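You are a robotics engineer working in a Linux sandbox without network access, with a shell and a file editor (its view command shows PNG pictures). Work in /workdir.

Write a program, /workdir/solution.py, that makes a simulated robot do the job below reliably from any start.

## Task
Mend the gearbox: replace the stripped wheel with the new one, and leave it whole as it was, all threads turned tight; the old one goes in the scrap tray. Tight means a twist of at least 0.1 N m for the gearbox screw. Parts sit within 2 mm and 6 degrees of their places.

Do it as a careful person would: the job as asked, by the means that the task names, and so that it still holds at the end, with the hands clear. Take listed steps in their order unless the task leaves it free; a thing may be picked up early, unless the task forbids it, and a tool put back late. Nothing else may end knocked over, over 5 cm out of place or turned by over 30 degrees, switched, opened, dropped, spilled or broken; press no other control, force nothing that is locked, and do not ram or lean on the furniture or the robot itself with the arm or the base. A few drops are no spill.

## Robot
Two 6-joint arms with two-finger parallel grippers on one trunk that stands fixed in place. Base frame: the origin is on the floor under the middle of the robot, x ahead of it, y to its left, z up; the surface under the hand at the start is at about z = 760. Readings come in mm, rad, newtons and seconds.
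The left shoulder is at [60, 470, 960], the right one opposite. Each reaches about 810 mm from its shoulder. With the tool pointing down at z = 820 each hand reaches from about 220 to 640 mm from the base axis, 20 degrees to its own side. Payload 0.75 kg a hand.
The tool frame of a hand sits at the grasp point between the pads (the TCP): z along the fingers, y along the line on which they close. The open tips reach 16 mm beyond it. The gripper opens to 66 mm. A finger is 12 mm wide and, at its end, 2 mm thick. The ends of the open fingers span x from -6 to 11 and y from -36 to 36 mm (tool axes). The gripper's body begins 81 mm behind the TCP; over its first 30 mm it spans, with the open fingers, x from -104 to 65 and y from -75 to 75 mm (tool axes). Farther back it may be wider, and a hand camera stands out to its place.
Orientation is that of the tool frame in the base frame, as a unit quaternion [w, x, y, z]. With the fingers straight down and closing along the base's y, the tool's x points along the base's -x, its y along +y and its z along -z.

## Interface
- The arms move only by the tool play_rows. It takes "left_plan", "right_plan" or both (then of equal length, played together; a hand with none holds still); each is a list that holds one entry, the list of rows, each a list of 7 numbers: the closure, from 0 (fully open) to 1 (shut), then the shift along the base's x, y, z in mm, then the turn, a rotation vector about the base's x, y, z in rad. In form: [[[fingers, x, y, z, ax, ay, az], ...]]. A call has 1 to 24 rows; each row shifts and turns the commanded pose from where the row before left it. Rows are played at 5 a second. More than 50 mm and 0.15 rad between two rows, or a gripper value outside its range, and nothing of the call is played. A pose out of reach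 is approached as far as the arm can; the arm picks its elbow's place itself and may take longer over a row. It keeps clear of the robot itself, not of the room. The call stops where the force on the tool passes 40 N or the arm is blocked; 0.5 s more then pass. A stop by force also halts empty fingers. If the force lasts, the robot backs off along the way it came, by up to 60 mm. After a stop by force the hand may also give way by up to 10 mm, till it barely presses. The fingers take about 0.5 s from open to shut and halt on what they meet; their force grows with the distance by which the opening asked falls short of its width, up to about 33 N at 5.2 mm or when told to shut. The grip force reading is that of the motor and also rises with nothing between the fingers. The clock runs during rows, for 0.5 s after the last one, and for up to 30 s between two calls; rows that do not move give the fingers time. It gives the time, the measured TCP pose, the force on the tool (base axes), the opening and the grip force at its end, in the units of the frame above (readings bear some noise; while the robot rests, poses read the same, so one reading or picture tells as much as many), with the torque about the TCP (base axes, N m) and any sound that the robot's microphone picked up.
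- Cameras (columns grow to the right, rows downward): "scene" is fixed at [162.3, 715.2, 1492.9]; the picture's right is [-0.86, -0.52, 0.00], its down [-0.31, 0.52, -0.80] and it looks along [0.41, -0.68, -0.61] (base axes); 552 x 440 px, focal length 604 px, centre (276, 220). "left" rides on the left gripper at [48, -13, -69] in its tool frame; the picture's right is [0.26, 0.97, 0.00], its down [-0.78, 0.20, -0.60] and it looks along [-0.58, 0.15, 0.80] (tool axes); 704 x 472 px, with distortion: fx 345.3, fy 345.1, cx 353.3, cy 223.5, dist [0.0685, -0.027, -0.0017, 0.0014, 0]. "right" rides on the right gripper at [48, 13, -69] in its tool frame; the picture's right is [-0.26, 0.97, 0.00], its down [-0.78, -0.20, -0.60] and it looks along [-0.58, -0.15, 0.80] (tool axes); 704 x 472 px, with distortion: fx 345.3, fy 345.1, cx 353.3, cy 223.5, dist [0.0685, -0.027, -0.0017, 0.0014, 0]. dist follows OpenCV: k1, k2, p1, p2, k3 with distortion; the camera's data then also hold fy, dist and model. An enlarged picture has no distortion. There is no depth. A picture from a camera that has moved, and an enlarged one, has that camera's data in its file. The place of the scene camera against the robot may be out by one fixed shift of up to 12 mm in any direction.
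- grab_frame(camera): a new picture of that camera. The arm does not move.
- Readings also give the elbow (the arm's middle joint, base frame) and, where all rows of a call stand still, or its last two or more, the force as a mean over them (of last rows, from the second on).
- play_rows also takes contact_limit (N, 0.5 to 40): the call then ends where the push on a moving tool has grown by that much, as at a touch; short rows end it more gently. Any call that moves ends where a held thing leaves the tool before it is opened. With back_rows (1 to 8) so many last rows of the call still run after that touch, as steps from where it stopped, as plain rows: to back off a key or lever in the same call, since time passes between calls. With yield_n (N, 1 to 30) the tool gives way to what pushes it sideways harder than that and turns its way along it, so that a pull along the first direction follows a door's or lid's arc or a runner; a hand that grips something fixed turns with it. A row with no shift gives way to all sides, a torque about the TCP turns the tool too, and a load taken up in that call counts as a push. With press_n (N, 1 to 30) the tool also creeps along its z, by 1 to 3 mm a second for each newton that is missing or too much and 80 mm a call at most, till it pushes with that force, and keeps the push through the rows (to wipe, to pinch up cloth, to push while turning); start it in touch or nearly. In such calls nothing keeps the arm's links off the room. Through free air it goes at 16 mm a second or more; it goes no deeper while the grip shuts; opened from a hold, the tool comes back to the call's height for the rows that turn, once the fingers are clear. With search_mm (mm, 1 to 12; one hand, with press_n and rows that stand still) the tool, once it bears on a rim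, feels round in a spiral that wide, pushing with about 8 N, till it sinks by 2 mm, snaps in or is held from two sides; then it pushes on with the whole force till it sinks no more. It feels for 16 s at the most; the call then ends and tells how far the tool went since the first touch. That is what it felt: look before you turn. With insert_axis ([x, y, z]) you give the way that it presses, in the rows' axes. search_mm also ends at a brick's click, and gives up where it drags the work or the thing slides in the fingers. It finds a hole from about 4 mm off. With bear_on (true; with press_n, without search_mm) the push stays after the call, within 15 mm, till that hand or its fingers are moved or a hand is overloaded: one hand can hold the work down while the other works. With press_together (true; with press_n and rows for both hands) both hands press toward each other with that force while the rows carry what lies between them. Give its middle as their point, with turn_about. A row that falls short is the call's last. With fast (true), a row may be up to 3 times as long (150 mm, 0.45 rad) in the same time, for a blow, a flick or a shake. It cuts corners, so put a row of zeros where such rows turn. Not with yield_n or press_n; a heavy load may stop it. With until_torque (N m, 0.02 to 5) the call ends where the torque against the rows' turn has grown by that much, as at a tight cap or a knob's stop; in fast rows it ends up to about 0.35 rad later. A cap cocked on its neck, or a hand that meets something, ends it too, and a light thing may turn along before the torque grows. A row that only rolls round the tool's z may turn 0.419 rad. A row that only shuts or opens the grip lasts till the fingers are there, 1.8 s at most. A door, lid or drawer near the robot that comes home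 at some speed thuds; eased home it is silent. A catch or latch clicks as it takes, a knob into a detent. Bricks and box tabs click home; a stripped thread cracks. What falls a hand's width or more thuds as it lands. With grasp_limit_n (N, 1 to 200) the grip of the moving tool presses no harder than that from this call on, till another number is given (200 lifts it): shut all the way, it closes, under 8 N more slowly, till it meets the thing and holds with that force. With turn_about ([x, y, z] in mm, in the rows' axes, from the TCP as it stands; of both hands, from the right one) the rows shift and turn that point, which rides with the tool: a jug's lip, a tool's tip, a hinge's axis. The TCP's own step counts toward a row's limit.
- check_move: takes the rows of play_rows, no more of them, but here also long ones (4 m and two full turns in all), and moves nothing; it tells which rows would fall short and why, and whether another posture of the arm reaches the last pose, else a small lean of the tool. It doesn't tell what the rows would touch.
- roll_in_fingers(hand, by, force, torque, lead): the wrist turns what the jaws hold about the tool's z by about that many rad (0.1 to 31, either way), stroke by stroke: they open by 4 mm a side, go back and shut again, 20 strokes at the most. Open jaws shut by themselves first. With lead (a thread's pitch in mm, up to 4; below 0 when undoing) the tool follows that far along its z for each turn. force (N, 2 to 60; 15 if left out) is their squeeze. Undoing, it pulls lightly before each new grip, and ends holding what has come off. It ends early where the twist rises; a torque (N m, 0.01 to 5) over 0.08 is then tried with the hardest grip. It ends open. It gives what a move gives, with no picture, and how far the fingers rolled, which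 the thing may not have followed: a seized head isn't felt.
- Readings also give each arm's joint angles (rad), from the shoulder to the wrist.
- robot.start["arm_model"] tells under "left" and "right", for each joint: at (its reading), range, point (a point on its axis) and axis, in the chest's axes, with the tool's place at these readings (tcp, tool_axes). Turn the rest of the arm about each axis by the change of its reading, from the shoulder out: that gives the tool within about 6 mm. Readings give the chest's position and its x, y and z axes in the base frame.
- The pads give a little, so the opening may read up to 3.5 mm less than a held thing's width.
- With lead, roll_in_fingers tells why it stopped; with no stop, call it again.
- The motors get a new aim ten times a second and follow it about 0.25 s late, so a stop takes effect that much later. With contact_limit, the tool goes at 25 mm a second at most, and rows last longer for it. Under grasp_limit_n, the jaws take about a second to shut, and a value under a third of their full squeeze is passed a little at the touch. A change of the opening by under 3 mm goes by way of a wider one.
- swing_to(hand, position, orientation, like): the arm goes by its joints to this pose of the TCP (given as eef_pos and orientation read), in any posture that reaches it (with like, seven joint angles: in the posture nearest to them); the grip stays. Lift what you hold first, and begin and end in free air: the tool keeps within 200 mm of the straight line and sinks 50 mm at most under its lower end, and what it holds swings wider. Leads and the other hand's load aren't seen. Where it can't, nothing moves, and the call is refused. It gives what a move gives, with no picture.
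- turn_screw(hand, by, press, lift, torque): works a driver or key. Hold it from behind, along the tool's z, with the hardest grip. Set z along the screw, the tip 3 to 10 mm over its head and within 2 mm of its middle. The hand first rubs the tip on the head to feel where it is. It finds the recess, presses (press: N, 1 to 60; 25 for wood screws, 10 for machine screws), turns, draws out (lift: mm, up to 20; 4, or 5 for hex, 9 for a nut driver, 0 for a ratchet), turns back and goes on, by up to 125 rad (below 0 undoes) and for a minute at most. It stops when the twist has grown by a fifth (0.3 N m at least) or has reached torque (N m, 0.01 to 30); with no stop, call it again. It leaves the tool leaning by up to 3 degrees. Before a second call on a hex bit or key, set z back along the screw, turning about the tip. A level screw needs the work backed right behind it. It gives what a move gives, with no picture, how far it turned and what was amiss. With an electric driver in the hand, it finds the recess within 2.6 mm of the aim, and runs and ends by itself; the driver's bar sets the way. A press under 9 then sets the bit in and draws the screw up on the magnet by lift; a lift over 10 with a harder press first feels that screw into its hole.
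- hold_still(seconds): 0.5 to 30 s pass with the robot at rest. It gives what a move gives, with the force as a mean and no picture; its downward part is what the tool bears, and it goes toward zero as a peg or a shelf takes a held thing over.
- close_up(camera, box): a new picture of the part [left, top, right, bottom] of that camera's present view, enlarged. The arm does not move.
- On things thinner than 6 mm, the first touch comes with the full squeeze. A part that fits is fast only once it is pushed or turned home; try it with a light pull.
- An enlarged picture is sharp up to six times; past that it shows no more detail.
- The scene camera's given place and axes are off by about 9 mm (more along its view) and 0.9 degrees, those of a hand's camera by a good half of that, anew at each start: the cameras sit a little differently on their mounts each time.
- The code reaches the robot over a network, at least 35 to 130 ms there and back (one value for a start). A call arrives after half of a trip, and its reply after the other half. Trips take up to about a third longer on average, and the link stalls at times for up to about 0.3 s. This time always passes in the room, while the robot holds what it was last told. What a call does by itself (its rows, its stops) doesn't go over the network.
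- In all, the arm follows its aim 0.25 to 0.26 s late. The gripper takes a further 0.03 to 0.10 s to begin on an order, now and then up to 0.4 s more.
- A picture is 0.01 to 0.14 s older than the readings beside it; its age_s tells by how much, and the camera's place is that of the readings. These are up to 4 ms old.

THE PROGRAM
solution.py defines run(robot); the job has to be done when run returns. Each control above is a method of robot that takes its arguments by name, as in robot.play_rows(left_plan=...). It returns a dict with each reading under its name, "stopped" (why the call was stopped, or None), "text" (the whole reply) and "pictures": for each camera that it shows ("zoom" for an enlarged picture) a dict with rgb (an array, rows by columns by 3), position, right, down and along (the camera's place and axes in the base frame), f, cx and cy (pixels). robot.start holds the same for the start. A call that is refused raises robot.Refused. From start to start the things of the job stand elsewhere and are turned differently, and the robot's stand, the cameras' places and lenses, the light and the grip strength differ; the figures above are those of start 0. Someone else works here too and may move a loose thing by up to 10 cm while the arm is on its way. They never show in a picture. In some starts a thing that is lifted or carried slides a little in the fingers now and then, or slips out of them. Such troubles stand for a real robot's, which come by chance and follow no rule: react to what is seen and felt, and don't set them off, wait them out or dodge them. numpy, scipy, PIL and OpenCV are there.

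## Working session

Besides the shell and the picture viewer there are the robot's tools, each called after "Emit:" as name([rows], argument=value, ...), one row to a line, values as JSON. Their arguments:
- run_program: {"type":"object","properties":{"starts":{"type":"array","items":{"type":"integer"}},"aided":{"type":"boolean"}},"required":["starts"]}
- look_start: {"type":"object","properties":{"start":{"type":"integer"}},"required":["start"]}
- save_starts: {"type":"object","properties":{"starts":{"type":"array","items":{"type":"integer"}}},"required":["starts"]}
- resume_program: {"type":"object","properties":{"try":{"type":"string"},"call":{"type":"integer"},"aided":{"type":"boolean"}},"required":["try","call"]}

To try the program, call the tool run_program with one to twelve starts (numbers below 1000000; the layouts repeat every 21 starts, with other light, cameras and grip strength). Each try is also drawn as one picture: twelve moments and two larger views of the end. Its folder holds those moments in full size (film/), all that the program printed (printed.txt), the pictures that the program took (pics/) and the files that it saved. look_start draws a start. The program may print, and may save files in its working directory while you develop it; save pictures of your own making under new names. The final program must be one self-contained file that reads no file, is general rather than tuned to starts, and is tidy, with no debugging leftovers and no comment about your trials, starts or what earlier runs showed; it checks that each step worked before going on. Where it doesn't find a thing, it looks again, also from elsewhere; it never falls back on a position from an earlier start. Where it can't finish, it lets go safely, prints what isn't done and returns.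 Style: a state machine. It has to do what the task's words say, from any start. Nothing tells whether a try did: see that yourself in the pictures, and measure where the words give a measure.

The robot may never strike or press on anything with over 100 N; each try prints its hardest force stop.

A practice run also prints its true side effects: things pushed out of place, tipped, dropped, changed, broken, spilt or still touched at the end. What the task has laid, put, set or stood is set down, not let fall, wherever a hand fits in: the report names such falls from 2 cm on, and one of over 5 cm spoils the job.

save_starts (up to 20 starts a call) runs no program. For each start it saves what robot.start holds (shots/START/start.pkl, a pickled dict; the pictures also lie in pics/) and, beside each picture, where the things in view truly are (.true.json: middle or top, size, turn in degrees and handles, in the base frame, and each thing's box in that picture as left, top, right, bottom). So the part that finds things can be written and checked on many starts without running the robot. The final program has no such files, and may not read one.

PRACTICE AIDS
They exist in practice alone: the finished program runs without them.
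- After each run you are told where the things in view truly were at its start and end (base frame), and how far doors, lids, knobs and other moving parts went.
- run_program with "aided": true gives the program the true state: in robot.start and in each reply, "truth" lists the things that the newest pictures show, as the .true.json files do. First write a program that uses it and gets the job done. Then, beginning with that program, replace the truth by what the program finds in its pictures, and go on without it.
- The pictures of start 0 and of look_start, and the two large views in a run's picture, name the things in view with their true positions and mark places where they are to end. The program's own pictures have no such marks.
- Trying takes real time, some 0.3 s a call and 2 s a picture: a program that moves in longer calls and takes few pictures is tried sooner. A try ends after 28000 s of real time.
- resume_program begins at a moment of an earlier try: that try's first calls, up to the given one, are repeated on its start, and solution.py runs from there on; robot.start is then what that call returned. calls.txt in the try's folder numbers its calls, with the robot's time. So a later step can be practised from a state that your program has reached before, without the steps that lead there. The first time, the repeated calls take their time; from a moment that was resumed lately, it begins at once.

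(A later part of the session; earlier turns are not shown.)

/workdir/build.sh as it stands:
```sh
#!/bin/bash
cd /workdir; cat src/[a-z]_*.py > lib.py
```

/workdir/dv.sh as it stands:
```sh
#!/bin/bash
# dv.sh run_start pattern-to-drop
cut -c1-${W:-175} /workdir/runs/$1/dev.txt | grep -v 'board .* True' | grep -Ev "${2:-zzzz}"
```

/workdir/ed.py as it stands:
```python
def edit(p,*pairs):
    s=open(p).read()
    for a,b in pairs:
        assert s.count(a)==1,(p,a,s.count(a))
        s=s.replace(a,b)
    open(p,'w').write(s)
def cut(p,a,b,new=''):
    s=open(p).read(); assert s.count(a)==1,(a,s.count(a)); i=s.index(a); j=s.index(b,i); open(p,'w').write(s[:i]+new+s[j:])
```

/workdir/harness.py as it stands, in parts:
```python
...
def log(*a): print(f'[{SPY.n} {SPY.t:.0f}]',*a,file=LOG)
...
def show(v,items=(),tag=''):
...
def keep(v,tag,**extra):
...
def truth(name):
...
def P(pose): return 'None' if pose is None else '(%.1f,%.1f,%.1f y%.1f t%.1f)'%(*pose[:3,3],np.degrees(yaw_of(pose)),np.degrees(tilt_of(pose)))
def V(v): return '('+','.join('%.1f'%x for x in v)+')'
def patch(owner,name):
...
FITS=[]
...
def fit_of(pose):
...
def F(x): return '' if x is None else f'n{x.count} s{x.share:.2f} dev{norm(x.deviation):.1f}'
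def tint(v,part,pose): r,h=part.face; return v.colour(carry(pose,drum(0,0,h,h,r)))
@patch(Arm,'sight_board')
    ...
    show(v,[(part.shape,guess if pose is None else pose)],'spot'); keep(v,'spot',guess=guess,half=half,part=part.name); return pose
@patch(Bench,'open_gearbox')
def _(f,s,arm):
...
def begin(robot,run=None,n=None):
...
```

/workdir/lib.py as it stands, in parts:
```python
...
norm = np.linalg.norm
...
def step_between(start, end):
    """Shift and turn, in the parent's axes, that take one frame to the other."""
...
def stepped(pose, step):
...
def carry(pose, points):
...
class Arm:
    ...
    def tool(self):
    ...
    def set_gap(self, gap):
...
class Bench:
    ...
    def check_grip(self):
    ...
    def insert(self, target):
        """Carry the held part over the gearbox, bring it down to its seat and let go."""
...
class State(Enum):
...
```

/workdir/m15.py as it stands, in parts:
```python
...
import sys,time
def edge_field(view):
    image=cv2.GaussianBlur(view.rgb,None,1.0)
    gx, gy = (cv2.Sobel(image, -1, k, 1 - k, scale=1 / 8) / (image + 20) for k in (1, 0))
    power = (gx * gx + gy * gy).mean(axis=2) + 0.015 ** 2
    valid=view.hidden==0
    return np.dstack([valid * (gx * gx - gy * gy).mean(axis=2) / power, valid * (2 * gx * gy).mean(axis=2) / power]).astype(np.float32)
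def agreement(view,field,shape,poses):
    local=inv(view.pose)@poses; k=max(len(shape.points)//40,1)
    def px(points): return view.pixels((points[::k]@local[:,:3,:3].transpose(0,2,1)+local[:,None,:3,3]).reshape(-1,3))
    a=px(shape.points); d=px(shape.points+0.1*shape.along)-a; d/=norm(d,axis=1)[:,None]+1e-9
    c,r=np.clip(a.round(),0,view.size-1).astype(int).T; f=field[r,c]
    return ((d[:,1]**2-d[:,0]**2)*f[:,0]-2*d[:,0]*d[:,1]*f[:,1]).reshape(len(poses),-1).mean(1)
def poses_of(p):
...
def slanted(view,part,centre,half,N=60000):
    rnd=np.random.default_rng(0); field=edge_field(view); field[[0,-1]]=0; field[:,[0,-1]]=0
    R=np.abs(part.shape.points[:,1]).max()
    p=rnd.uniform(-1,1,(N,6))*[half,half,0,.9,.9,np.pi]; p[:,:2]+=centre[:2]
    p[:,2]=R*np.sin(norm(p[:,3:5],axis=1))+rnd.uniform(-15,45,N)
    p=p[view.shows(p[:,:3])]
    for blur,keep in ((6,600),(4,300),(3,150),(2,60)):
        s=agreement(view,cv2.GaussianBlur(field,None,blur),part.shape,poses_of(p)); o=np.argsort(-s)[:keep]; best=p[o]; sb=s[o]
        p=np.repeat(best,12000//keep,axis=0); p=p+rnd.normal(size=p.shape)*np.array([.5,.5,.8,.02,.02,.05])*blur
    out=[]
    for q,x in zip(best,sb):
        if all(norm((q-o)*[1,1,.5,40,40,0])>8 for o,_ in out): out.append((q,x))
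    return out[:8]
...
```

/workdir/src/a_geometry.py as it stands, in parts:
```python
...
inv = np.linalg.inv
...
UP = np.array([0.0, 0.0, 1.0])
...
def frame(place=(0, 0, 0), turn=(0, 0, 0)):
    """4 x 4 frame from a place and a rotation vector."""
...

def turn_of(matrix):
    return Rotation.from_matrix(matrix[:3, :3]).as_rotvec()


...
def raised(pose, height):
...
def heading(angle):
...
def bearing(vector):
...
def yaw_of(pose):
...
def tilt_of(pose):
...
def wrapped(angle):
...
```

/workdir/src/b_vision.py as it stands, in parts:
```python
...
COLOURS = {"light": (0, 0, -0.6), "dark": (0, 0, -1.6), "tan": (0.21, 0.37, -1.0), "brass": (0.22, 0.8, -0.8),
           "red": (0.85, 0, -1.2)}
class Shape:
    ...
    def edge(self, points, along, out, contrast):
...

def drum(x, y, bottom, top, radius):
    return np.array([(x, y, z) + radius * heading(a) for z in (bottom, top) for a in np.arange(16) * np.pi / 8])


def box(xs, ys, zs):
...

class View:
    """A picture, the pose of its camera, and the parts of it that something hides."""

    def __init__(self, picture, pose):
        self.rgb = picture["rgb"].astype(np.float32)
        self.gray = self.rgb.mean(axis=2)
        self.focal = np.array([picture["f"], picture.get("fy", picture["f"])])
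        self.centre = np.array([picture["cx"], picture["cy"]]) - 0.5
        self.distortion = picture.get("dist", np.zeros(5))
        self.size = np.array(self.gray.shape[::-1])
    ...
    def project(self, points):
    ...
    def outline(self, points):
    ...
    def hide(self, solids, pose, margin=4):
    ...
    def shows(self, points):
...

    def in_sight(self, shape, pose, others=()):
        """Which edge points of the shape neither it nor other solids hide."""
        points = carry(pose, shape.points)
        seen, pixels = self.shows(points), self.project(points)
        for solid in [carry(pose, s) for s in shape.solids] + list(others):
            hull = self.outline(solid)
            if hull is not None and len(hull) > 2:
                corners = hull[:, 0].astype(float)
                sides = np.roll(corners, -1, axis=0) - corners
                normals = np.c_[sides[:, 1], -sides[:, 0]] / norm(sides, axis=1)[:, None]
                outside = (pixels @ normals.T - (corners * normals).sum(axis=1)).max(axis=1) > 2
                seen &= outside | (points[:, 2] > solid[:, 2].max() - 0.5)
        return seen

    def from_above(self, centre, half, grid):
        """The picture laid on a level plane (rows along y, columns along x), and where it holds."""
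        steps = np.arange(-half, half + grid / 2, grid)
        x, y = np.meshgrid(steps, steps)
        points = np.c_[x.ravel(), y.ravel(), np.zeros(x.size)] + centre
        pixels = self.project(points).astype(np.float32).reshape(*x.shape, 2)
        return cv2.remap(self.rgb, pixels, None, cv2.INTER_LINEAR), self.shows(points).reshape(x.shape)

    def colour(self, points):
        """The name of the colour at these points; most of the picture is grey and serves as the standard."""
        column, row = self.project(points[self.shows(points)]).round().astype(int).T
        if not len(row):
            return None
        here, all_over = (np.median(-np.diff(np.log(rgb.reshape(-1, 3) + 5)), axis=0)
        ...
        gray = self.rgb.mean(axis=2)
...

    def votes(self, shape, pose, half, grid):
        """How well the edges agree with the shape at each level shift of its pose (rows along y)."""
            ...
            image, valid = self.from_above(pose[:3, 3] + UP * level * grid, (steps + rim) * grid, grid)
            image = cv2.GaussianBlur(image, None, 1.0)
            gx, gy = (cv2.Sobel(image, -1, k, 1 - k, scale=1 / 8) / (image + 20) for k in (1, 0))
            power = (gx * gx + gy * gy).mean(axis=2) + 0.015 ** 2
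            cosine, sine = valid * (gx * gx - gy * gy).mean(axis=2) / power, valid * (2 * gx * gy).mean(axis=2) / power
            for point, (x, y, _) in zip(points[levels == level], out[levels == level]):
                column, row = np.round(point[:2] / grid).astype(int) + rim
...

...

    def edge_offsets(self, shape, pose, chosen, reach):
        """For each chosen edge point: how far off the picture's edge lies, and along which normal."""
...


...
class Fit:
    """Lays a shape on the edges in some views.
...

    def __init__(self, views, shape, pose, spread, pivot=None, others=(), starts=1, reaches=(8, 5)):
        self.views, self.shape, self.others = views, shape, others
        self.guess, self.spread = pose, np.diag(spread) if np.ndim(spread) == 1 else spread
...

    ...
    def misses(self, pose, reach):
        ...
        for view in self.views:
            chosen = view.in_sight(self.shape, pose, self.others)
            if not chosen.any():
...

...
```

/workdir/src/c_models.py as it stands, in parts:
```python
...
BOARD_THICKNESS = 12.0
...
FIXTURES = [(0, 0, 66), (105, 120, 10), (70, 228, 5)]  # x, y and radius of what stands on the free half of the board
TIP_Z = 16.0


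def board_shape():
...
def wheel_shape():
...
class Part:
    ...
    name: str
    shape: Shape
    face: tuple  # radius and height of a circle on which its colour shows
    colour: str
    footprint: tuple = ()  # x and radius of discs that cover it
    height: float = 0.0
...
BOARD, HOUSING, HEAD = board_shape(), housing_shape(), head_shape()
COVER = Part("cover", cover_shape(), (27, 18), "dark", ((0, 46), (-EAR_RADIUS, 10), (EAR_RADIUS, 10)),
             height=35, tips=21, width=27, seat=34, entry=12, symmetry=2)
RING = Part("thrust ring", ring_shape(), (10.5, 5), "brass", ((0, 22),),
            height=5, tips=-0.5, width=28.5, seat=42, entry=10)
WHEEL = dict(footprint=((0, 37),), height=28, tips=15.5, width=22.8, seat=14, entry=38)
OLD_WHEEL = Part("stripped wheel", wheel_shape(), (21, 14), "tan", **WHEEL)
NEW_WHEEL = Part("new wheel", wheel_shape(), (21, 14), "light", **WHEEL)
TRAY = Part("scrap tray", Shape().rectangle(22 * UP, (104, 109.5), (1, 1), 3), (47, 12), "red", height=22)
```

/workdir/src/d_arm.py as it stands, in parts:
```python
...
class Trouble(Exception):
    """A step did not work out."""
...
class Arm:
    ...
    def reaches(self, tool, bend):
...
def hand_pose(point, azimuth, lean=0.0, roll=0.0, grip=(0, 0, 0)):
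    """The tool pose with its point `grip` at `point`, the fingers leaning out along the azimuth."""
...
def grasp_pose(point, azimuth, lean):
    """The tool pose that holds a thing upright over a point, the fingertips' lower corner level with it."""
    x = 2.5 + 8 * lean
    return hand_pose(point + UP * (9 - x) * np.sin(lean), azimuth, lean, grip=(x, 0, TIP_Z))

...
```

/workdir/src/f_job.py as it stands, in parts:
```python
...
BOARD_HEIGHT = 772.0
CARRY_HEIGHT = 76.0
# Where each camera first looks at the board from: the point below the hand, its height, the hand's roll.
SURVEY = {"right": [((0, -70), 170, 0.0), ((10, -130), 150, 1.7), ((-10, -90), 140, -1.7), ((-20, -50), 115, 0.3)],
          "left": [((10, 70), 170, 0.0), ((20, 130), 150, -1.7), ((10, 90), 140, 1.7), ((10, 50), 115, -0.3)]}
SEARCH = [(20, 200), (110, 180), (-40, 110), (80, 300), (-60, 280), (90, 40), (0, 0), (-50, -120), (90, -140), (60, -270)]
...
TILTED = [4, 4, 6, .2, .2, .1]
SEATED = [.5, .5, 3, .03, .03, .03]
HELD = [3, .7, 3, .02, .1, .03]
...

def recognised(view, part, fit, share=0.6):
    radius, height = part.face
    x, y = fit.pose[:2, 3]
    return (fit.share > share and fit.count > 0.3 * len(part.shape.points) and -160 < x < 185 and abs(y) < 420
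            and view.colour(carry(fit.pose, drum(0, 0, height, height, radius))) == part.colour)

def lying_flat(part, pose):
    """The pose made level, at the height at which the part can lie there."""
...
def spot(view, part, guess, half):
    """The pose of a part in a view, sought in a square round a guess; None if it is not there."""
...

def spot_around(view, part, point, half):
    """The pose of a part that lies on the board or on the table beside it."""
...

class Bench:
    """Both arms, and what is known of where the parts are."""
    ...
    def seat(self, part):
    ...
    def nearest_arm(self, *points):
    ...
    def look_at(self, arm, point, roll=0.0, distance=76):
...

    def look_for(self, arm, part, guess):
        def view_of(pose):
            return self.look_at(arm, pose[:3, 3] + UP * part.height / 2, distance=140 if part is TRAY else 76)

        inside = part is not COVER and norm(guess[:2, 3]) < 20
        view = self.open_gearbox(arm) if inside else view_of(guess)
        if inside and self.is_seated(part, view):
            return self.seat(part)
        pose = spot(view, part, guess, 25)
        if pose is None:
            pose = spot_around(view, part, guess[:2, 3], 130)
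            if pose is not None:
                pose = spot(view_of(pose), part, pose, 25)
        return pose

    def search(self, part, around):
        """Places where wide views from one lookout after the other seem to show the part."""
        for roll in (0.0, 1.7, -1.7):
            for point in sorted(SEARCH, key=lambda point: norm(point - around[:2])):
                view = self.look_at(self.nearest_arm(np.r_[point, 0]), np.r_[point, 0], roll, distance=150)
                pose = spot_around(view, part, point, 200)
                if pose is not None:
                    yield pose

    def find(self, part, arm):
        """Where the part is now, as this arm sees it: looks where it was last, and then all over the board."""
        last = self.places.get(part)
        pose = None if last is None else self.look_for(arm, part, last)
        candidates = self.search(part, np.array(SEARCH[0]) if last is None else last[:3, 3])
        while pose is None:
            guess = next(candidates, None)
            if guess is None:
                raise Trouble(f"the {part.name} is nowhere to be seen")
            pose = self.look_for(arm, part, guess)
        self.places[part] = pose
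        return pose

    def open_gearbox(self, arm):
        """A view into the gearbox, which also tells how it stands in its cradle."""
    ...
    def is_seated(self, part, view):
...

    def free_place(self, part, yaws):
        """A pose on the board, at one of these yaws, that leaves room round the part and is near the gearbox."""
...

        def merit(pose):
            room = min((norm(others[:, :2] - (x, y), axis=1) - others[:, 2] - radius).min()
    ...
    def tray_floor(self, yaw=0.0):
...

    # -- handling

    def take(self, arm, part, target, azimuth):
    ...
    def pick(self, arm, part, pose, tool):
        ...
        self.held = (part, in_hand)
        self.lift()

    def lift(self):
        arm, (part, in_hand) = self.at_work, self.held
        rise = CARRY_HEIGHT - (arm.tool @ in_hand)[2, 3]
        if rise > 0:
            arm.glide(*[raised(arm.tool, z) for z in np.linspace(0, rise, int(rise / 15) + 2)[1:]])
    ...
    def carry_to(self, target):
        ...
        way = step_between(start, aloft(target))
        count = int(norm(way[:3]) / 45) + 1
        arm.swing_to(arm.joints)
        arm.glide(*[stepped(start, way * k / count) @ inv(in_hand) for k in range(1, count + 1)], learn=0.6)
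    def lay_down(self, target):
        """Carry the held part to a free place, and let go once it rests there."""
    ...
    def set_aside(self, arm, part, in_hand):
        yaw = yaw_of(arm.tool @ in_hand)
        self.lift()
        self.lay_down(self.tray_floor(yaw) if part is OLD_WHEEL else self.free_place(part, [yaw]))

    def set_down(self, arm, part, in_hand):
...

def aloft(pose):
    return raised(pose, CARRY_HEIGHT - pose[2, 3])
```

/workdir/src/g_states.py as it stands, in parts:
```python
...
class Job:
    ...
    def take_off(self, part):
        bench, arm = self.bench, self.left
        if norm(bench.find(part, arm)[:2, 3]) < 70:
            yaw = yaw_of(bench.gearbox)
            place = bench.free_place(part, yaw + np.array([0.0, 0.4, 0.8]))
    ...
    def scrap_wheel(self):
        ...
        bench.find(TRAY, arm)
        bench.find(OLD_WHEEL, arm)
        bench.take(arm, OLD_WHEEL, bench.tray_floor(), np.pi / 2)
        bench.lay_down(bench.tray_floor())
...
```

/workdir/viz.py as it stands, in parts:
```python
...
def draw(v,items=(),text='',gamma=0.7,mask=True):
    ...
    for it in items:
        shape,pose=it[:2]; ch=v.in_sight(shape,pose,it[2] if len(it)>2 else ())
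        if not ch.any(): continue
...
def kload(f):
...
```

View /workdir/v/m.png

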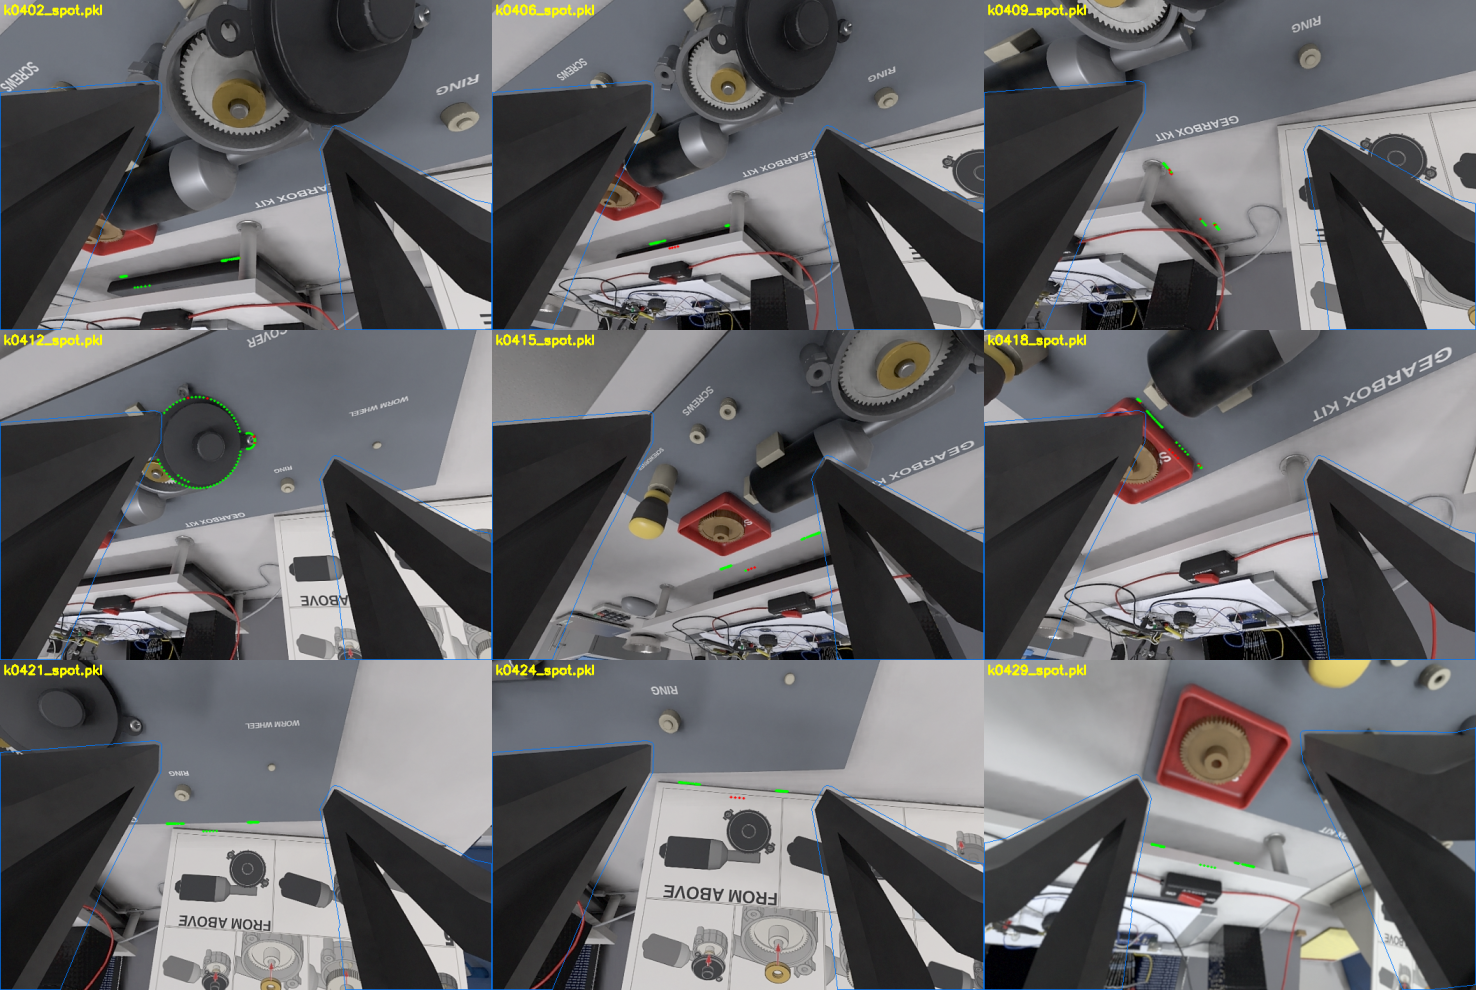

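```bash
cd /workdir; python3 - <<'E'
from ed import *
cut('src/b_vision.py',"    def in_sight(self","    def from_above(",'''    def in_sight(self, shape, pose):
        """Which edge points of the shape neither it nor the fingers hide."""
        points = carry(pose, shape.points)
        seen, pixels = self.shows(points), self.project(points)
        for solid in shape.solids:
            hull = self.outline(carry(pose, solid))
            if hull is not None and len(hull) > 2:
                corners = hull[:, 0].astype(float)
                sides = np.roll(corners, -1, axis=0) - corners
                normals = np.c_[sides[:, 1], -sides[:, 0]] / norm(sides, axis=1)[:, None]
                outside = (pixels @ normals.T - (corners * normals).sum(axis=1)).max(axis=1) > 2
                seen &= outside | (shape.points[:, 2] > solid[:, 2].max() - 0.5)
        return seen

''')
edit('src/b_vision.py',("pivot=None, others=(), starts=1","pivot=None, starts=1"),("self.views, self.shape, self.others = views, shape, others","self.views, self.shape = views, shape"),("view.in_sight(self.shape, pose, self.others)","view.in_sight(self.shape, pose)"))
edit('viz.py',("v.in_sight(shape,pose,it[2] if len(it)>2 else ())","v.in_sight(shape,pose)"))
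edit('m15.py',
("    return np.dstack([valid * (gx * gx - gy * gy).mean(axis=2) / power, valid * (2 * gx * gy).mean(axis=2) / power]).astype(np.float32)",
"""    logs=np.log(image+5); hue=-np.diff(logs,axis=2); hue-=np.median(hue[::4,::4].reshape(-1,2),axis=0)
    bright=np.log((image.mean(2)+5)/(np.percentile(view.gray,90)+5))
    d=norm((np.dstack([hue,bright])-lib.COLOURS[colour])*(1,1,0.2),axis=2)
    return np.dstack([valid * (gx * gx - gy * gy).mean(axis=2) / power, valid * (2 * gx * gy).mean(axis=2) / power, valid*np.exp(-(d/0.2)**2)]).astype(np.float32)"""),
("def edge_field(view):","def edge_field(view,colour):"),("edge_field(view);","edge_field(view,part.colour);"),
("def agreement(view,field,shape,poses):\n","def agreement(view,field,part,poses):\n    shape=part.shape\n"),
("def px(points): return view.pixels((points[::k]@","def px(points): return view.pixels((points@"),
("a=px(shape.points); d=px(shape.points+0.1*shape.along)-a;","a=px(shape.points[::k]); d=px((shape.points+0.1*shape.along)[::k])-a;"),
("    return ((d[:,1]**2-d[:,0]**2)*f[:,0]-2*d[:,0]*d[:,1]*f[:,1]).reshape(len(poses),-1).mean(1)",
"""    edges=((d[:,1]**2-d[:,0]**2)*f[:,0]-2*d[:,0]*d[:,1]*f[:,1]).reshape(len(poses),-1).mean(1)
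    c,r=np.clip(px(drum(0,0,part.face[1],0,part.face[0])[:16:2]).round(),0,view.size-1).astype(int).T
    facing=-(local[:,:3,2]*local[:,:3,3]).sum(1)/norm(local[:,:3,3],axis=1)
    return edges*field[r,c,2].reshape(len(poses),-1).mean(1)*np.clip(facing*2.5-1,0,1)"""),
("None,blur),part.shape,","None,blur),part,"))
E
./build.sh; python3 m15.py c runs/042_start37/k04{02,06,09,12,15,18,21,24,29}_spot.pkl
```

```text
k0402_spot.pkl 2.4 3.6 [ 7.39 61.5   9.23  0.76 -0.26 -2.12] 0.24 8 | [-0.52 51.15 18.68] tilt 42 dir 117 yaw -13 52 0.65 False
k0406_spot.pkl 2.7 4.0 [-7.26 52.27 23.26 -0.64 -0.28  2.18] 0.35 8 | [-8.77 50.52 27.39] tilt 45 dir 111 yaw 159 79 0.71 True
k0409_spot.pkl 2.7 3.9 [ 10.09 -11.96  14.92   0.01   0.39  -2.1 ] 0.13 7 | [  9.91 -11.46  13.77] tilt 25 dir -6 yaw -117 45 0.55 False
k0412_spot.pkl 2.3 2.7 [-8.68 52.2  28.65 -0.66 -0.34 -1.94] 0.52 2 | [-9.07 50.9  27.84] tilt 44 dir 112 yaw -126 147 0.89 True
k0415_spot.pkl 2.4 3.4 [28.53 -7.92 -7.03  0.34  0.03  2.94] 0.19 8 | [ 7.6  -1.46 18.16] tilt 14 dir -170 yaw 60 68 0.54 False
k0418_spot.pkl 2.3 3.0 [  60.17 -140.06    4.56   -0.2     0.33   -1.36] 0.23 5 | [  60.96 -130.1    -9.33] tilt 24 dir 11 yaw -92 55 0.49 False
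k0421_spot.pkl 2.1 2.9 [-22.63  65.57  44.44  -0.75  -0.02   0.95] 0.26 5 | [-22.35  63.48  41.57] tilt 41 dir 92 yaw 44 50 0.62 False
k0424_spot.pkl 2.0 2.8 [245.88 191.82  10.95  -0.35  -0.23   0.49] 0.21 6 | [228.   192.73  17.87] tilt 33 dir 115 yaw -151 87 0.51 False
k0429_spot.pkl 2.1 3.3 [  41.37 -296.17   62.73    0.56   -0.24   -2.23] 0.08 8 | [  -6.59 -289.49   37.3 ] tilt 30 dir 151 yaw 147 24 0.37 False
```

View /workdir/v/m.png

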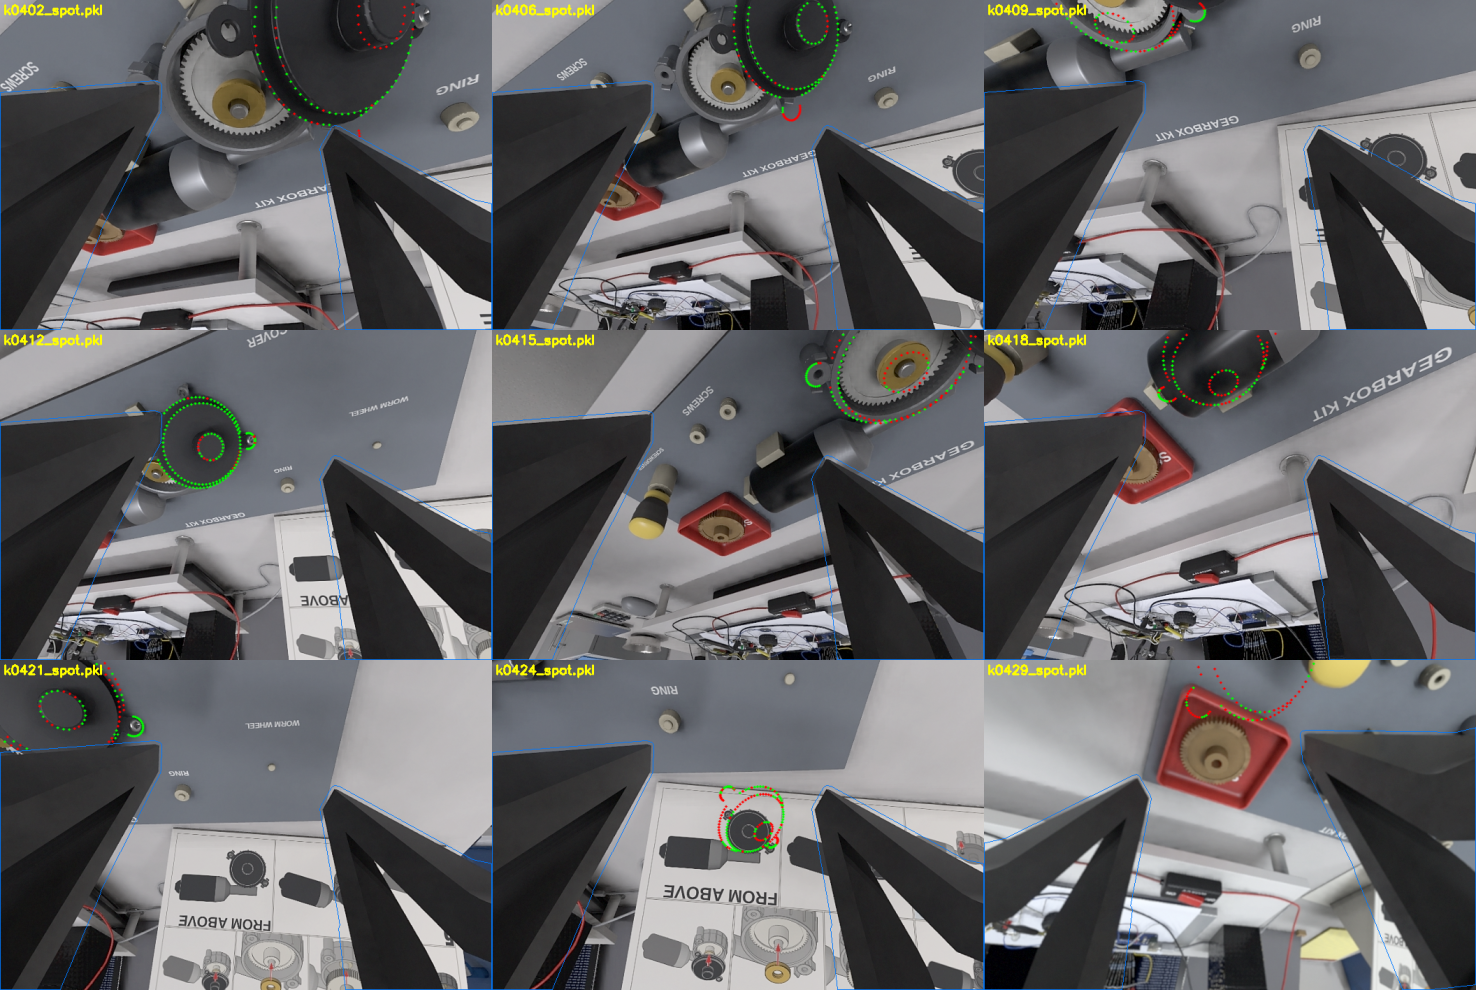

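```bash
cd /workdir; python3 - <<'E'
from ed import *
edit('src/a_geometry.py',
("def turn_of(matrix):",'''def slanted_frames(numbers):
    """Many frames at once; each row holds the place, a turn about a level axis, and the yaw."""
    frames = np.tile(np.eye(4), (len(numbers), 1, 1))
    slant, yaw = (Rotation.from_rotvec(numbers[:, 3:] * axes) for axes in ((1, 1, 0), (0, 0, 1)))
    frames[:, :3, :3], frames[:, :3, 3] = (slant * yaw).as_matrix(), numbers[:, :3]
    return frames


def turn_of(matrix):'''))
edit('src/b_vision.py',
("class View:\n",'''def edge_directions(rgb):
    """Per pixel, the cosine and sine of twice the direction of the gradient; both fade where there is no edge."""
    image = cv2.GaussianBlur(rgb, None, 1.0)
    gx, gy = (cv2.Sobel(image, -1, k, 1 - k, scale=1 / 8) / (image + 20) for k in (1, 0))
    power = (gx * gx + gy * gy).mean(axis=2) + 0.015 ** 2
    return (gx * gx - gy * gy).mean(axis=2) / power, (2 * gx * gy).mean(axis=2) / power


class View:
'''),
("""            image = cv2.GaussianBlur(image, None, 1.0)
            gx, gy = (cv2.Sobel(image, -1, k, 1 - k, scale=1 / 8) / (image + 20) for k in (1, 0))
            power = (gx * gx + gy * gy).mean(axis=2) + 0.015 ** 2
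            cosine, sine = valid * (gx * gx - gy * gy).mean(axis=2) / power, valid * (2 * gx * gy).mean(axis=2) / power
""","""            cosine, sine = (valid * layer for layer in edge_directions(image))
"""),
("    def edge_offsets(self",'''    def likeness(self, part, poses, layers):
        """For many poses at once: how well edge directions and colour (the three layers) agree with the part."""
        local = inv(self.pose) @ poses

        def pixels(points):
            return self.pixels((points @ local[:, :3, :3].transpose(0, 2, 1) + local[:, None, :3, 3]).reshape(-1, 3))

        def sampled(spots):
            column, row = np.clip(spots + 0.5, 0, self.size - 1).astype(int).T
            return layers[row, column].T

        few = slice(None, None, len(part.shape.points) // 40)
        spots = pixels(part.shape.points[few])
        dx, dy = (pixels((part.shape.points + 0.1 * part.shape.along)[few]) - spots).T
        cosine, sine, _ = sampled(spots)
        edges = ((dy * dy - dx * dx) * cosine - 2 * dx * dy * sine) / (dx * dx + dy * dy + 1e-12)
        colour = sampled(pixels(part.face[::2]))[2]
        facing = -(local[:, :3, 2] * local[:, :3, 3]).sum(axis=1) / norm(local[:, :3, 3], axis=1)
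        edges, colour = (values.reshape(len(poses), -1).mean(axis=1) for values in (edges, colour))
        return edges * colour * np.clip(3 * facing - 1, 0, 1)

    def likely_slants(self, part, point, half):
        """The best few poses, at any slant and height, for a part within a square: drawn by lot, then bred."""
        colour = np.exp(-(self.colour_misses(cv2.GaussianBlur(self.rgb, None, 1.0), part.colour) / 0.2) ** 2)
        layers = (np.dstack([*edge_directions(self.rgb), colour]) * (self.hidden == 0)[..., None]).astype(np.float32)
        layers[[0, -1]] = layers[:, [0, -1]] = 0
        random = np.random.default_rng(0)
        lots = random.uniform(-1, 1, (60000, 6)) * [half, half, 30, 0.9, 0.9, np.pi] + [*point[:2], 15, 0, 0, 0]
        lots[:, 2] += part.radius * np.sin(norm(lots[:, 3:5], axis=1))
        for blur, count in ((6, 600), (4, 300), (3, 150), (2, 60)):
            likeness = self.likeness(part, slanted_frames(lots), cv2.GaussianBlur(layers, None, blur))
            best = lots[np.argsort(-likeness)[:count]]
            lots = np.tile(best, (12000 // count, 1))
            lots += random.normal(size=lots.shape) * [0.5, 0.5, 0.8, 0.02, 0.02, 0.05] * blur
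        distinct = []
        for lot in best:
            if all(norm((lot - other) * [1, 1, 0.5, 40, 40, 0]) > 8 for other in distinct):
                distinct.append(lot)
        return slanted_frames(np.array(distinct[:8]))

    def edge_offsets(self'''))
cut('src/b_vision.py',"    def colour(self","    def votes(",'''    def colour_misses(self, rgb, name):
        """How far these values lie from a named colour; most of the picture is grey and serves as the standard."""
        hue, usual = (-np.diff(np.log(values + 5)) for values in (rgb, self.rgb[::4, ::4].reshape(-1, 3)))
        brightness = np.log((rgb.mean(axis=-1, keepdims=True) + 5) / (np.percentile(self.rgb.mean(axis=2), 90) + 5))
        features = np.concatenate([hue - np.median(usual, axis=0), brightness], axis=-1)
        return norm((features - COLOURS[name]) * (1, 1, 0.2), axis=-1)

    def colour(self, points):
        """The name of the colour at these points."""
        column, row = self.project(points[self.shows(points)]).round().astype(int).T
        if not len(row):
            return None
        return min(COLOURS, key=lambda name: self.colour_misses(np.median(self.rgb[row, column], axis=0), name))

''')
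edit('src/b_vision.py',("""def drum(x, y, bottom, top, radius):
    return np.array([(x, y, z) + radius * heading(a) for z in (bottom, top) for a in np.arange(16) * np.pi / 8])
""","""def hoop(radius, z):
    return np.array([UP * z + radius * heading(angle) for angle in np.arange(16) * np.pi / 8])


def drum(x, y, bottom, top, radius):
    return np.vstack([hoop(radius, bottom), hoop(radius, top)]) + (x, y, 0)
"""))
edit('src/c_models.py',
("    face: tuple  # radius and height of a circle on which its colour shows\n    colour: str\n","    face: np.ndarray  # points at which its colour shows\n    colour: str\n    radius: float = 0.0\n"),
("""(27, 18), "dark", ((0, 46)""","""hoop(27, 18), "dark", 46, ((0, 46)"""),
("""(10.5, 5), "brass", ((0, 22),)""","""hoop(10.5, 5), "brass", 15, ((0, 22),)"""),
("WHEEL = dict(footprint","WHEEL = dict(radius=31, footprint"),
("""wheel_shape(), (21, 14), "tan\"""","""wheel_shape(), hoop(21, 14), "tan\""""),
("""wheel_shape(), (21, 14), "light\"""","""wheel_shape(), hoop(21, 14), "light\""""),
("(47, 12)","hoop(47, 12)"),
("TIP_Z = 16.0\n","TIP_Z = 16.0\nPALM = box((-104, 65), (-75, 75), (-81,))  # the corners of the gripper's body, in the tool frame\n"))
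edit('src/d_arm.py',("""    x = 2.5 + 8 * lean
    return hand_pose(point + UP * (9 - x) * np.sin(lean), azimuth, lean, grip=(x, 0, TIP_Z))""",
"""    x = 2.5 + 8 * max(lean, -0.1)
    lowest = max((corner - x) * np.sin(lean) for corner in (-1, 9))
    return hand_pose(point + UP * lowest, azimuth, lean, grip=(x, 0, TIP_Z))"""))
edit('src/f_job.py',
("    radius, height = part.face\n",""),
("drum(0, 0, height, height, radius)","part.face"),
("SEATED = [","SLANTED = [3, 3, 5, .12, .12, .15]\nSEATED = ["),
("CARRY_HEIGHT = 76.0\n","CARRY_HEIGHT = 76.0\nASKEW = 0.3  # rad of tilt from which a part is first laid flat\n"))
cut('src/f_job.py',"def spot_around(","class Bench",'''def spot_slanted(view, part, point, half, share):
    """The pose of a part that leans on something or lies on top of it."""
    yaws = np.arange(12) * np.pi / 12 if part.symmetry == 2 else [0.0]
    fit = max((Fit([view], part.shape, seed, SLANTED, starts=3, reaches=(10, 6))
               for seed in view.likely_slants(part, point, half)), key=lambda fit: fit.score)
    fit = max((Fit([view], part.shape, fit.pose @ frame(turn=UP * yaw), SLANTED) for yaw in yaws),
              key=lambda fit: fit.score)
    return fit.pose if recognised(view, part, fit, share) else None


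def hints(view, part, point, half):
    """Poses in which a view seems to show the part: on the board, on the table beside it, or askew."""
    for height in (0, -BOARD_THICKNESS):
        pose = spot(view, part, frame((*point[:2], height)), half)
        if pose is not None:
            yield pose
    pose = None if part is TRAY else spot_slanted(view, part, point, half, 0.55)
    if pose is not None:
        yield pose


''')
cut('src/f_job.py',"    def look_for(self","    def open_gearbox(",'''    def look_for(self, arm, part, guess):
        """A view of the place where the part should be, and its pose there or None."""
        if part is not COVER and norm(guess[:2, 3]) < 8:
            view = self.open_gearbox(arm)
            if self.is_seated(part, view):
                return view, self.seat(part)
        else:
            middle = carry(guess, UP * part.height / 2)
            roll = wrapped(bearing(-guess[:3, 2]) - arm.azimuth(middle)) * (tilt_of(guess) > ASKEW)
            view = self.look_at(arm, middle, np.clip(roll, -2.5, 2.5), distance=140 if part is TRAY else 76)
        flat = lying_flat(part, guess)
        if part is not TRAY and (tilt_of(guess) > ASKEW or guess[2, 3] > flat[2, 3] + 10):
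            return view, spot_slanted(view, part, guess[:3, 3], 20, 0.62)
        return view, spot(view, part, guess, 25)

    def search(self, arm, part):
        """Looks where the part was last, round about there, and then from one lookout after the other."""
        last = self.places.get(part, frame((*SEARCH[0], 0)))
        if part in self.places:
            view, pose = self.look_for(arm, part, last)
            yield pose
            yield from (self.look_for(arm, part, hint)[1] for hint in hints(view, part, last[:3, 3], 130))
        for roll in (0.0, 1.7, -1.7):
            for point in sorted(np.c_[SEARCH, np.zeros(len(SEARCH))], key=lambda point: norm(point - last[:3, 3])):
                view = self.look_at(self.nearest_arm(point), point, roll, distance=150)
                yield from (self.look_for(arm, part, hint)[1] for hint in hints(view, part, point, 160))

    def find(self, part, arm):
        """Where the part is now, as this arm sees it."""
        for pose in self.search(arm, part):
            if pose is not None:
                self.places[part] = pose
                return pose
        raise Trouble(f"the {part.name} is nowhere to be seen")

''')
cut('src/f_job.py',"    def free_place(self","        def merit(pose):",'''    def obstacles(self, part):
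        """x, y and radius of what else takes up room on the board."""
        return np.array(FIXTURES + self.taken + [disc for other, pose in self.places.items() if other is not part
                                                 for disc in discs(other, pose)])

    def free_place(self, part, yaws):
        """A pose on the board, at one of these yaws, that leaves room round the part and is near the gearbox."""
        others = self.obstacles(part)

''')
edit('src/f_job.py',
("""    # -- handling
""",'''    def spare_place(self, part, yaw):
        return self.tray_floor(yaw) if part is OLD_WHEEL else self.free_place(part, [yaw])

    def hindrance(self, part):
        """The way toward what the part leans on or lies too near to for a plain grip; None if it lies well."""
        pose = self.places[part]
        if tilt_of(pose) > ASKEW:
            return -pose[:3, 2] * [1, 1, 0]
        if part is RING and norm(pose[:2, 3]) > 8:
            x, y, radius = min(self.obstacles(part), key=lambda disc: norm(disc[:2] - pose[:2, 3]) - disc[2])
            if norm((x, y) - pose[:2, 3]) < radius + 24:
                return (x, y, pose[2, 3]) - pose[:3, 3]
        return None

    # -- handling

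    def salvage(self, arm, part):
        """Pick up a part that lies askew or hemmed in, with the fingers clear of the hindrance, and lay it flat."""
        source, options = self.places[part], []
        toward = bearing(self.hindrance(part) @ source[:3, :3])
        for azimuth in (toward, toward + np.pi):
            target = self.spare_place(part, arm.azimuth(self.spare_place(part, 0)[:3, 3]) - azimuth)
            for lean in np.radians(np.arange(-25, 41, 5)):
                grasp = grasp_pose(UP * part.tips, azimuth, lean)
                if all(arm.reaches(pose @ grasp, bend=0.55) for pose in (source, target, aloft(source), aloft(target))):
                    headroom = min(carry(pose @ grasp, PALM)[:, 2].min() for pose in (source, target))
                    options.append((min(headroom, 75) - 30 * abs(lean - 0.15), grasp, target))
        merit, grasp, target = max(options, key=lambda option: option[0], default=(0, None, None))
        if merit < 20:
            raise Trouble(f"the {part.name} lies where the {arm.name} hand cannot take it")
        self.pick(arm, part, source, source @ grasp)
        self.lay_down(target)

    def find_ready(self, part, arm):
        """Find a part so that it can be taken; one that lies badly is first laid flat."""
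        for _ in range(3):
            pose = self.find(part, arm)
            if self.hindrance(part) is None:
                return pose
            self.salvage(arm, part)
        raise Trouble(f"the {part.name} does not come to lie flat")
'''),
("        rise = CARRY_HEIGHT - (arm.tool @ in_hand)[2, 3]\n","        rise = (aloft(arm.tool @ in_hand) - arm.tool @ in_hand)[2, 3]\n"),
("""        yaw = yaw_of(arm.tool @ in_hand)
        self.lift()
        self.lay_down(self.tray_floor(yaw) if part is OLD_WHEEL else self.free_place(part, [yaw]))
""","""        self.lift()
        self.lay_down(self.spare_place(part, yaw_of(arm.tool @ in_hand)))
"""),
("""def aloft(pose):
    return raised(pose, CARRY_HEIGHT - pose[2, 3])
""",""),
("def recognised(",'''def aloft(pose):
    return raised(pose, CARRY_HEIGHT + 45 * np.sin(tilt_of(pose)) - pose[2, 3])


def discs(part, pose):
    return [(*carry(pose, (x, 0, 0))[:2], radius) for x, radius in part.footprint]


def recognised('''),
("        count = int(norm(way[:3]) / 45) + 1\n","        count = int(max(norm(way[:3]) / 45, norm(way[3:]) / 0.3)) + 1\n"))
s=open('src/f_job.py').read().rstrip()+'\n'; open('src/f_job.py','w').write(s)
edit('src/g_states.py',
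("        if norm(bench.find(part, arm)[:2, 3]) < 70:\n            yaw","        if norm(bench.find_ready(part, arm)[:2, 3]) < 70:\n            yaw"),
("        bench.find(OLD_WHEEL, arm)\n","        bench.find_ready(OLD_WHEEL, arm)\n"),
("            bench.find(part, arm)\n","            bench.find_ready(part, arm)\n"))
edit('harness.py',("def tint(v,part,pose): r,h=part.face; return v.colour(carry(pose,drum(0,0,h,h,r)))","def tint(v,part,pose): return v.colour(carry(pose,part.face))"),
("@patch(Bench,'open_gearbox')","""@patch(lib,'spot_slanted')
def _(f,v,part,point,half,share):
    t=time.process_time(); pose=f(v,part,point,half,share); x=fit_of(pose) or FITS[-1]; log('  slant',part.name,half,pose is not None,P(x.pose),'dir %.0f'%np.degrees(bearing(x.pose[:3,2])),F(x),tint(v,part,x.pose),truth(part.name),'%.1fs'%(time.process_time()-t))
    show(v,[(part.shape,x.pose)],'slant'); keep(v,'spot',guess=frame(point),half=half,part=part.name); return pose
@patch(Bench,'open_gearbox')"""))
E
./build.sh; python3 -c "import lib"; cat > m16.py <<'E'
# colour() old vs new on kept views
from viz import *
import glob,collections
parts={p.name:p for p in (COVER,RING,OLD_WHEEL,NEW_WHEEL,TRAY)}
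res=collections.Counter()
import time
for f in sorted(glob.glob('runs/042_start[234][0268]/k*_spot.pkl'))[::2]:
    v=kload(f)
    if v.half!=25: continue
    p=parts[v.part]; pose=spot(v,p,v.guess,25); res[p.name,pose is not None]+=1
    if pose is None: print(f,p.name)
print(res)
E
time python3 m16.py
```

```text
Counter({('cover', True): 10, ('thrust ring', True): 9, ('scrap tray', True): 6, ('new wheel', True): 5, ('stripped wheel', True): 2})
real	0m52.987s
user	0m52.493s
sys	0m0.341s
```

```bash
cd /workdir; grep '=====' runs/042_start37/dev.txt | head -12; cat >> harness.py <<'E'
DROPS={}
@patch(Bench,'carry_to')
def _(f,s,target):
    part,in_hand=s.held; plan=DROPS.get(part.name)
    if plan:
        share=plan.pop(0)
        if share is not None:
            a=s.at_work; start=aloft(a.tool@in_hand); mid=stepped(start,step_between(start,aloft(target))*share)
            f(s,mid); log('  DROP',part.name,P(a.tool@in_hand)); print('drop',part.name,V((a.tool@in_hand)[:3,3]),end=' ')
            a.set_gap(part.width+8); SPY.hold_still(seconds=1); a.set_gap(0); s.check_grip()
    return f(s,target)
E
cat > solution.py <<'E'
import sys; sys.path.insert(0,'/workdir')
import harness
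from lib import State
@harness.guarded
def run(robot):
    job=harness.begin(robot,'042_start37',396); harness.STOP_AT=State.DO_UP_SCREWS; harness.MAX_FAIL=4
    job.run()
E
```

```text
[0 0] ===== LOCATE
[33 69] ===== UNDO_SCREWS
[236 414] ===== COVER_OFF
[264 450] ===== RING_OFF
[285 477] ===== SCRAP_WHEEL
[316 518] ===== WHEEL_ON
[347 561] ===== RING_ON
[381 603] ===== COVER_ON
[396 624] ===== COVER_ON
[506 945] ===== COVER_ON
[624 1283] ===== COVER_ON
[737 1705] ===== COVER_ON
```

Emit:
resume_program(try="042_start37", call=396, aided=true)

```text
start 37: the program ran to its end; ended at 721 s after 50 calls; force stops 0; side effects: none; picture: runs/046_start37/film.png
truly, at the start (base frame, mm): wheel middle [451.0, 425.0, 786.0], turned -140.0 degrees; gearbox cover middle [405.0, 140.0, 824.0], turned -125.0 degrees; gearbox screw middle [437.0, 185.0, 812.0], turned -90.0 degrees; gearbox screw middle [374.0, 95.0, 812.0], turned -90.0 degrees; scrap top [500.0, -130.0, 776.0], turned -90.0 degrees; yellow stubby screwdriver middle [375.0, -111.0, 820.0], turned 96.0 degrees; spare wiper motor middle [423.0, 81.0, 802.0], turned -90.0 degrees; scrap tray middle [500.0, -130.0, 785.0], turned -90.0 degrees; gearbox kit board middle [445.0, 120.0, 784.0], turned -90.0 degrees; red motor switch middle [638.0, -111.0, 878.0], turned to 12.0 degrees (shut -12.0, open 12.0); black switch box middle [638.0, -110.0, 865.0], turned -90.0 degrees; red battery lead middle [693.0, 50.0, 880.0]; red supply lead middle [650.0, -250.0, 861.0]; red crocodile clip middle [759.0, 22.0, 963.0], turned -85.0 degrees; black battery lead middle [751.0, -127.0, 895.0]
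truly, at the end (base frame, mm): gearbox cover middle [405.0, 138.0, 824.0], turned 56.0 degrees; gearbox screw middle [374.0, 94.0, 818.0], turned 85.0 degrees; gearbox screw middle [437.0, 184.0, 818.0], turned -100.0 degrees; stripped wheel middle [499.0, -132.0, 790.0], turned -62.0 degrees; scrap top [500.0, -130.0, 776.0], turned -90.0 degrees; spare wiper motor middle [423.0, 79.0, 802.0], turned -90.0 degrees; gearbox kit board middle [445.0, 120.0, 784.0], turned -90.0 degrees; yellow stubby screwdriver middle [375.0, -112.0, 820.0], turned 96.0 degrees; red battery lead middle [693.0, 50.0, 880.0]; scrap tray middle [500.0, -130.0, 785.0], turned -90.0 degrees; red motor switch middle [638.0, -111.0, 878.0], turned to 12.0 degrees (shut -12.0, open 12.0); black switch box middle [638.0, -110.0, 865.0], turned -90.0 degrees; red crocodile clip middle [759.0, 22.0, 963.0], turned -85.0 degrees; red supply lead middle [650.0, -250.0, 861.0]; black test lead middle [669.0, -344.0, 871.0]; gearbox leaflet middle [715.0, 413.0, 893.0], turned -97.0 degrees
truly, parts that move: red motor switch turns from -12 (shut) to 12 (open) degrees: 12 at the start, 12 to 12 on the way, 12 at the end; yellow pointer turns from 0 (shut) to 140 (open) degrees: 97 at the start, 97 to 97 on the way, 97 at the end
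7@396 8@446 [446] END t 721 cpu 44
```

```bash
cd /workdir; W=190 ./dv.sh 046_start37
```

```text
[396 0] ===== COVER_ON
[399 625]   seated cover False (-0.0,-1.3,30.9 y55.5 t1.1) n83 s0.53 dev1.5 dark T(-21,66,-21 y-135 t38)
[402 629]   spot cover 25 None   T(-21,66,-21 y-135 t38) 2.3s
[402 629]   spot cover 130 None   T(-21,66,-21 y-135 t38) 2.6s
[402 629]   spot cover 130 None   T(-21,66,-21 y-135 t38) 2.6s
[402 629]   slant cover 130 False (-8.4,57.1,12.5 y-27.7 t27.7) dir -116 n44 s0.44 dev0.4 dark T(-21,66,-21 y-135 t38) 5.2s
[406 646]   spot cover 160 None   T(-21,66,-21 y-135 t38) 3.0s
[406 646]   spot cover 160 None   T(-21,66,-21 y-135 t38) 3.1s
[406 646]   slant cover 160 True (-16.9,55.5,24.0 y136.0 t38.1) dir 109 n76 s0.77 dev0.8 dark T(-21,66,-21 y-135 t38) 5.5s
[409 662]   slant cover 20 True (-16.9,55.9,24.5 y-134.6 t38.4) dir 108 n152 s0.87 dev0.0 dark T(-21,66,-21 y-135 t38) 4.5s
[409 662]   pick cover (-16.9,55.9,24.5 y-134.6 t38.4) lean 28.4
[412 674]    down x1 miss (1.1,-0.8,1.1) lead (1.7,2.5,-3.5,5.2,-2.5,-4.1) F [-1.2, 1.3, 2.1] bend 2.17
[414 677]   picked gap 26.4 F [1.3, 0.2, -6.9]
[417 681]   hold cover True gap 26.4 (28.3,147.5,75.2 y90.6 t1.3) n76 s0.79 dev1.1 step (1.3,-0.3,0.7,1.0,0.1,0.5) T(30,148,73 y91 t1)
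[418 683]    down x1 miss (0.8,1.2,1.0) lead (1.1,0.6,-0.7,2.6,-4.7,-5.5) F [0.7, 0.8, 2.4] bend 1.95
[420 685]   lowered 0.1 (30.5,147.5,0.1 y90.1 t0.3) F [-5.0, 2.9, 6.4] gap 26.4
[420 685]   release cover (30.5,147.5,0.1 y90.1 t0.3)
[426 691]   spot cover 25 (30.9,147.1,-0.0 y90.1 t0.4) n132 s0.87 dev0.4 dark T(31,147,0 y90 t0) 3.5s
[426 691]   pick cover (30.9,147.1,-0.0 y90.1 t0.4) lean 9.7
[430 702]    down x2 miss (1.3,-1.1,1.3) lead (1.3,1.1,-4.0,2.6,-1.8,-2.8) F [-0.9, 2.3, 3.0] bend 1.95
[432 705]   picked gap 26.6 F [0.4, -0.6, -5.9]
[435 708]   hold cover True gap 26.6 (-3.6,-2.3,74.8 y55.7 t0.2) n88 s0.78 dev0.1 step (-0.0,-0.1,-0.2,-0.1,-0.3,0.1) T(-3,-3,75 y56 t0)
[437 712]    down x2 miss (0.0,0.2,0.1) lead (0.6,1.2,-7.2,-0.8,-1.4,-0.2) F [1.3, -0.2, 1.8] bend 1.65
[440 715]   lowered -0.1 (-0.3,-1.3,33.9 y55.9 t0.6) F [-1.8, 2.4, 6.7] gap 26.6
[440 715]   release cover (-0.3,-1.3,33.9 y55.9 t0.6)
[446 721]   seated cover True (-0.2,-1.0,34.1 y55.4 t0.6) n125 s0.82 dev1.3 dark T(0,-2,34 y56 t0)
[446 721] ===== DO_UP_SCREWS
[446 721] END t 721 cpu 44
```

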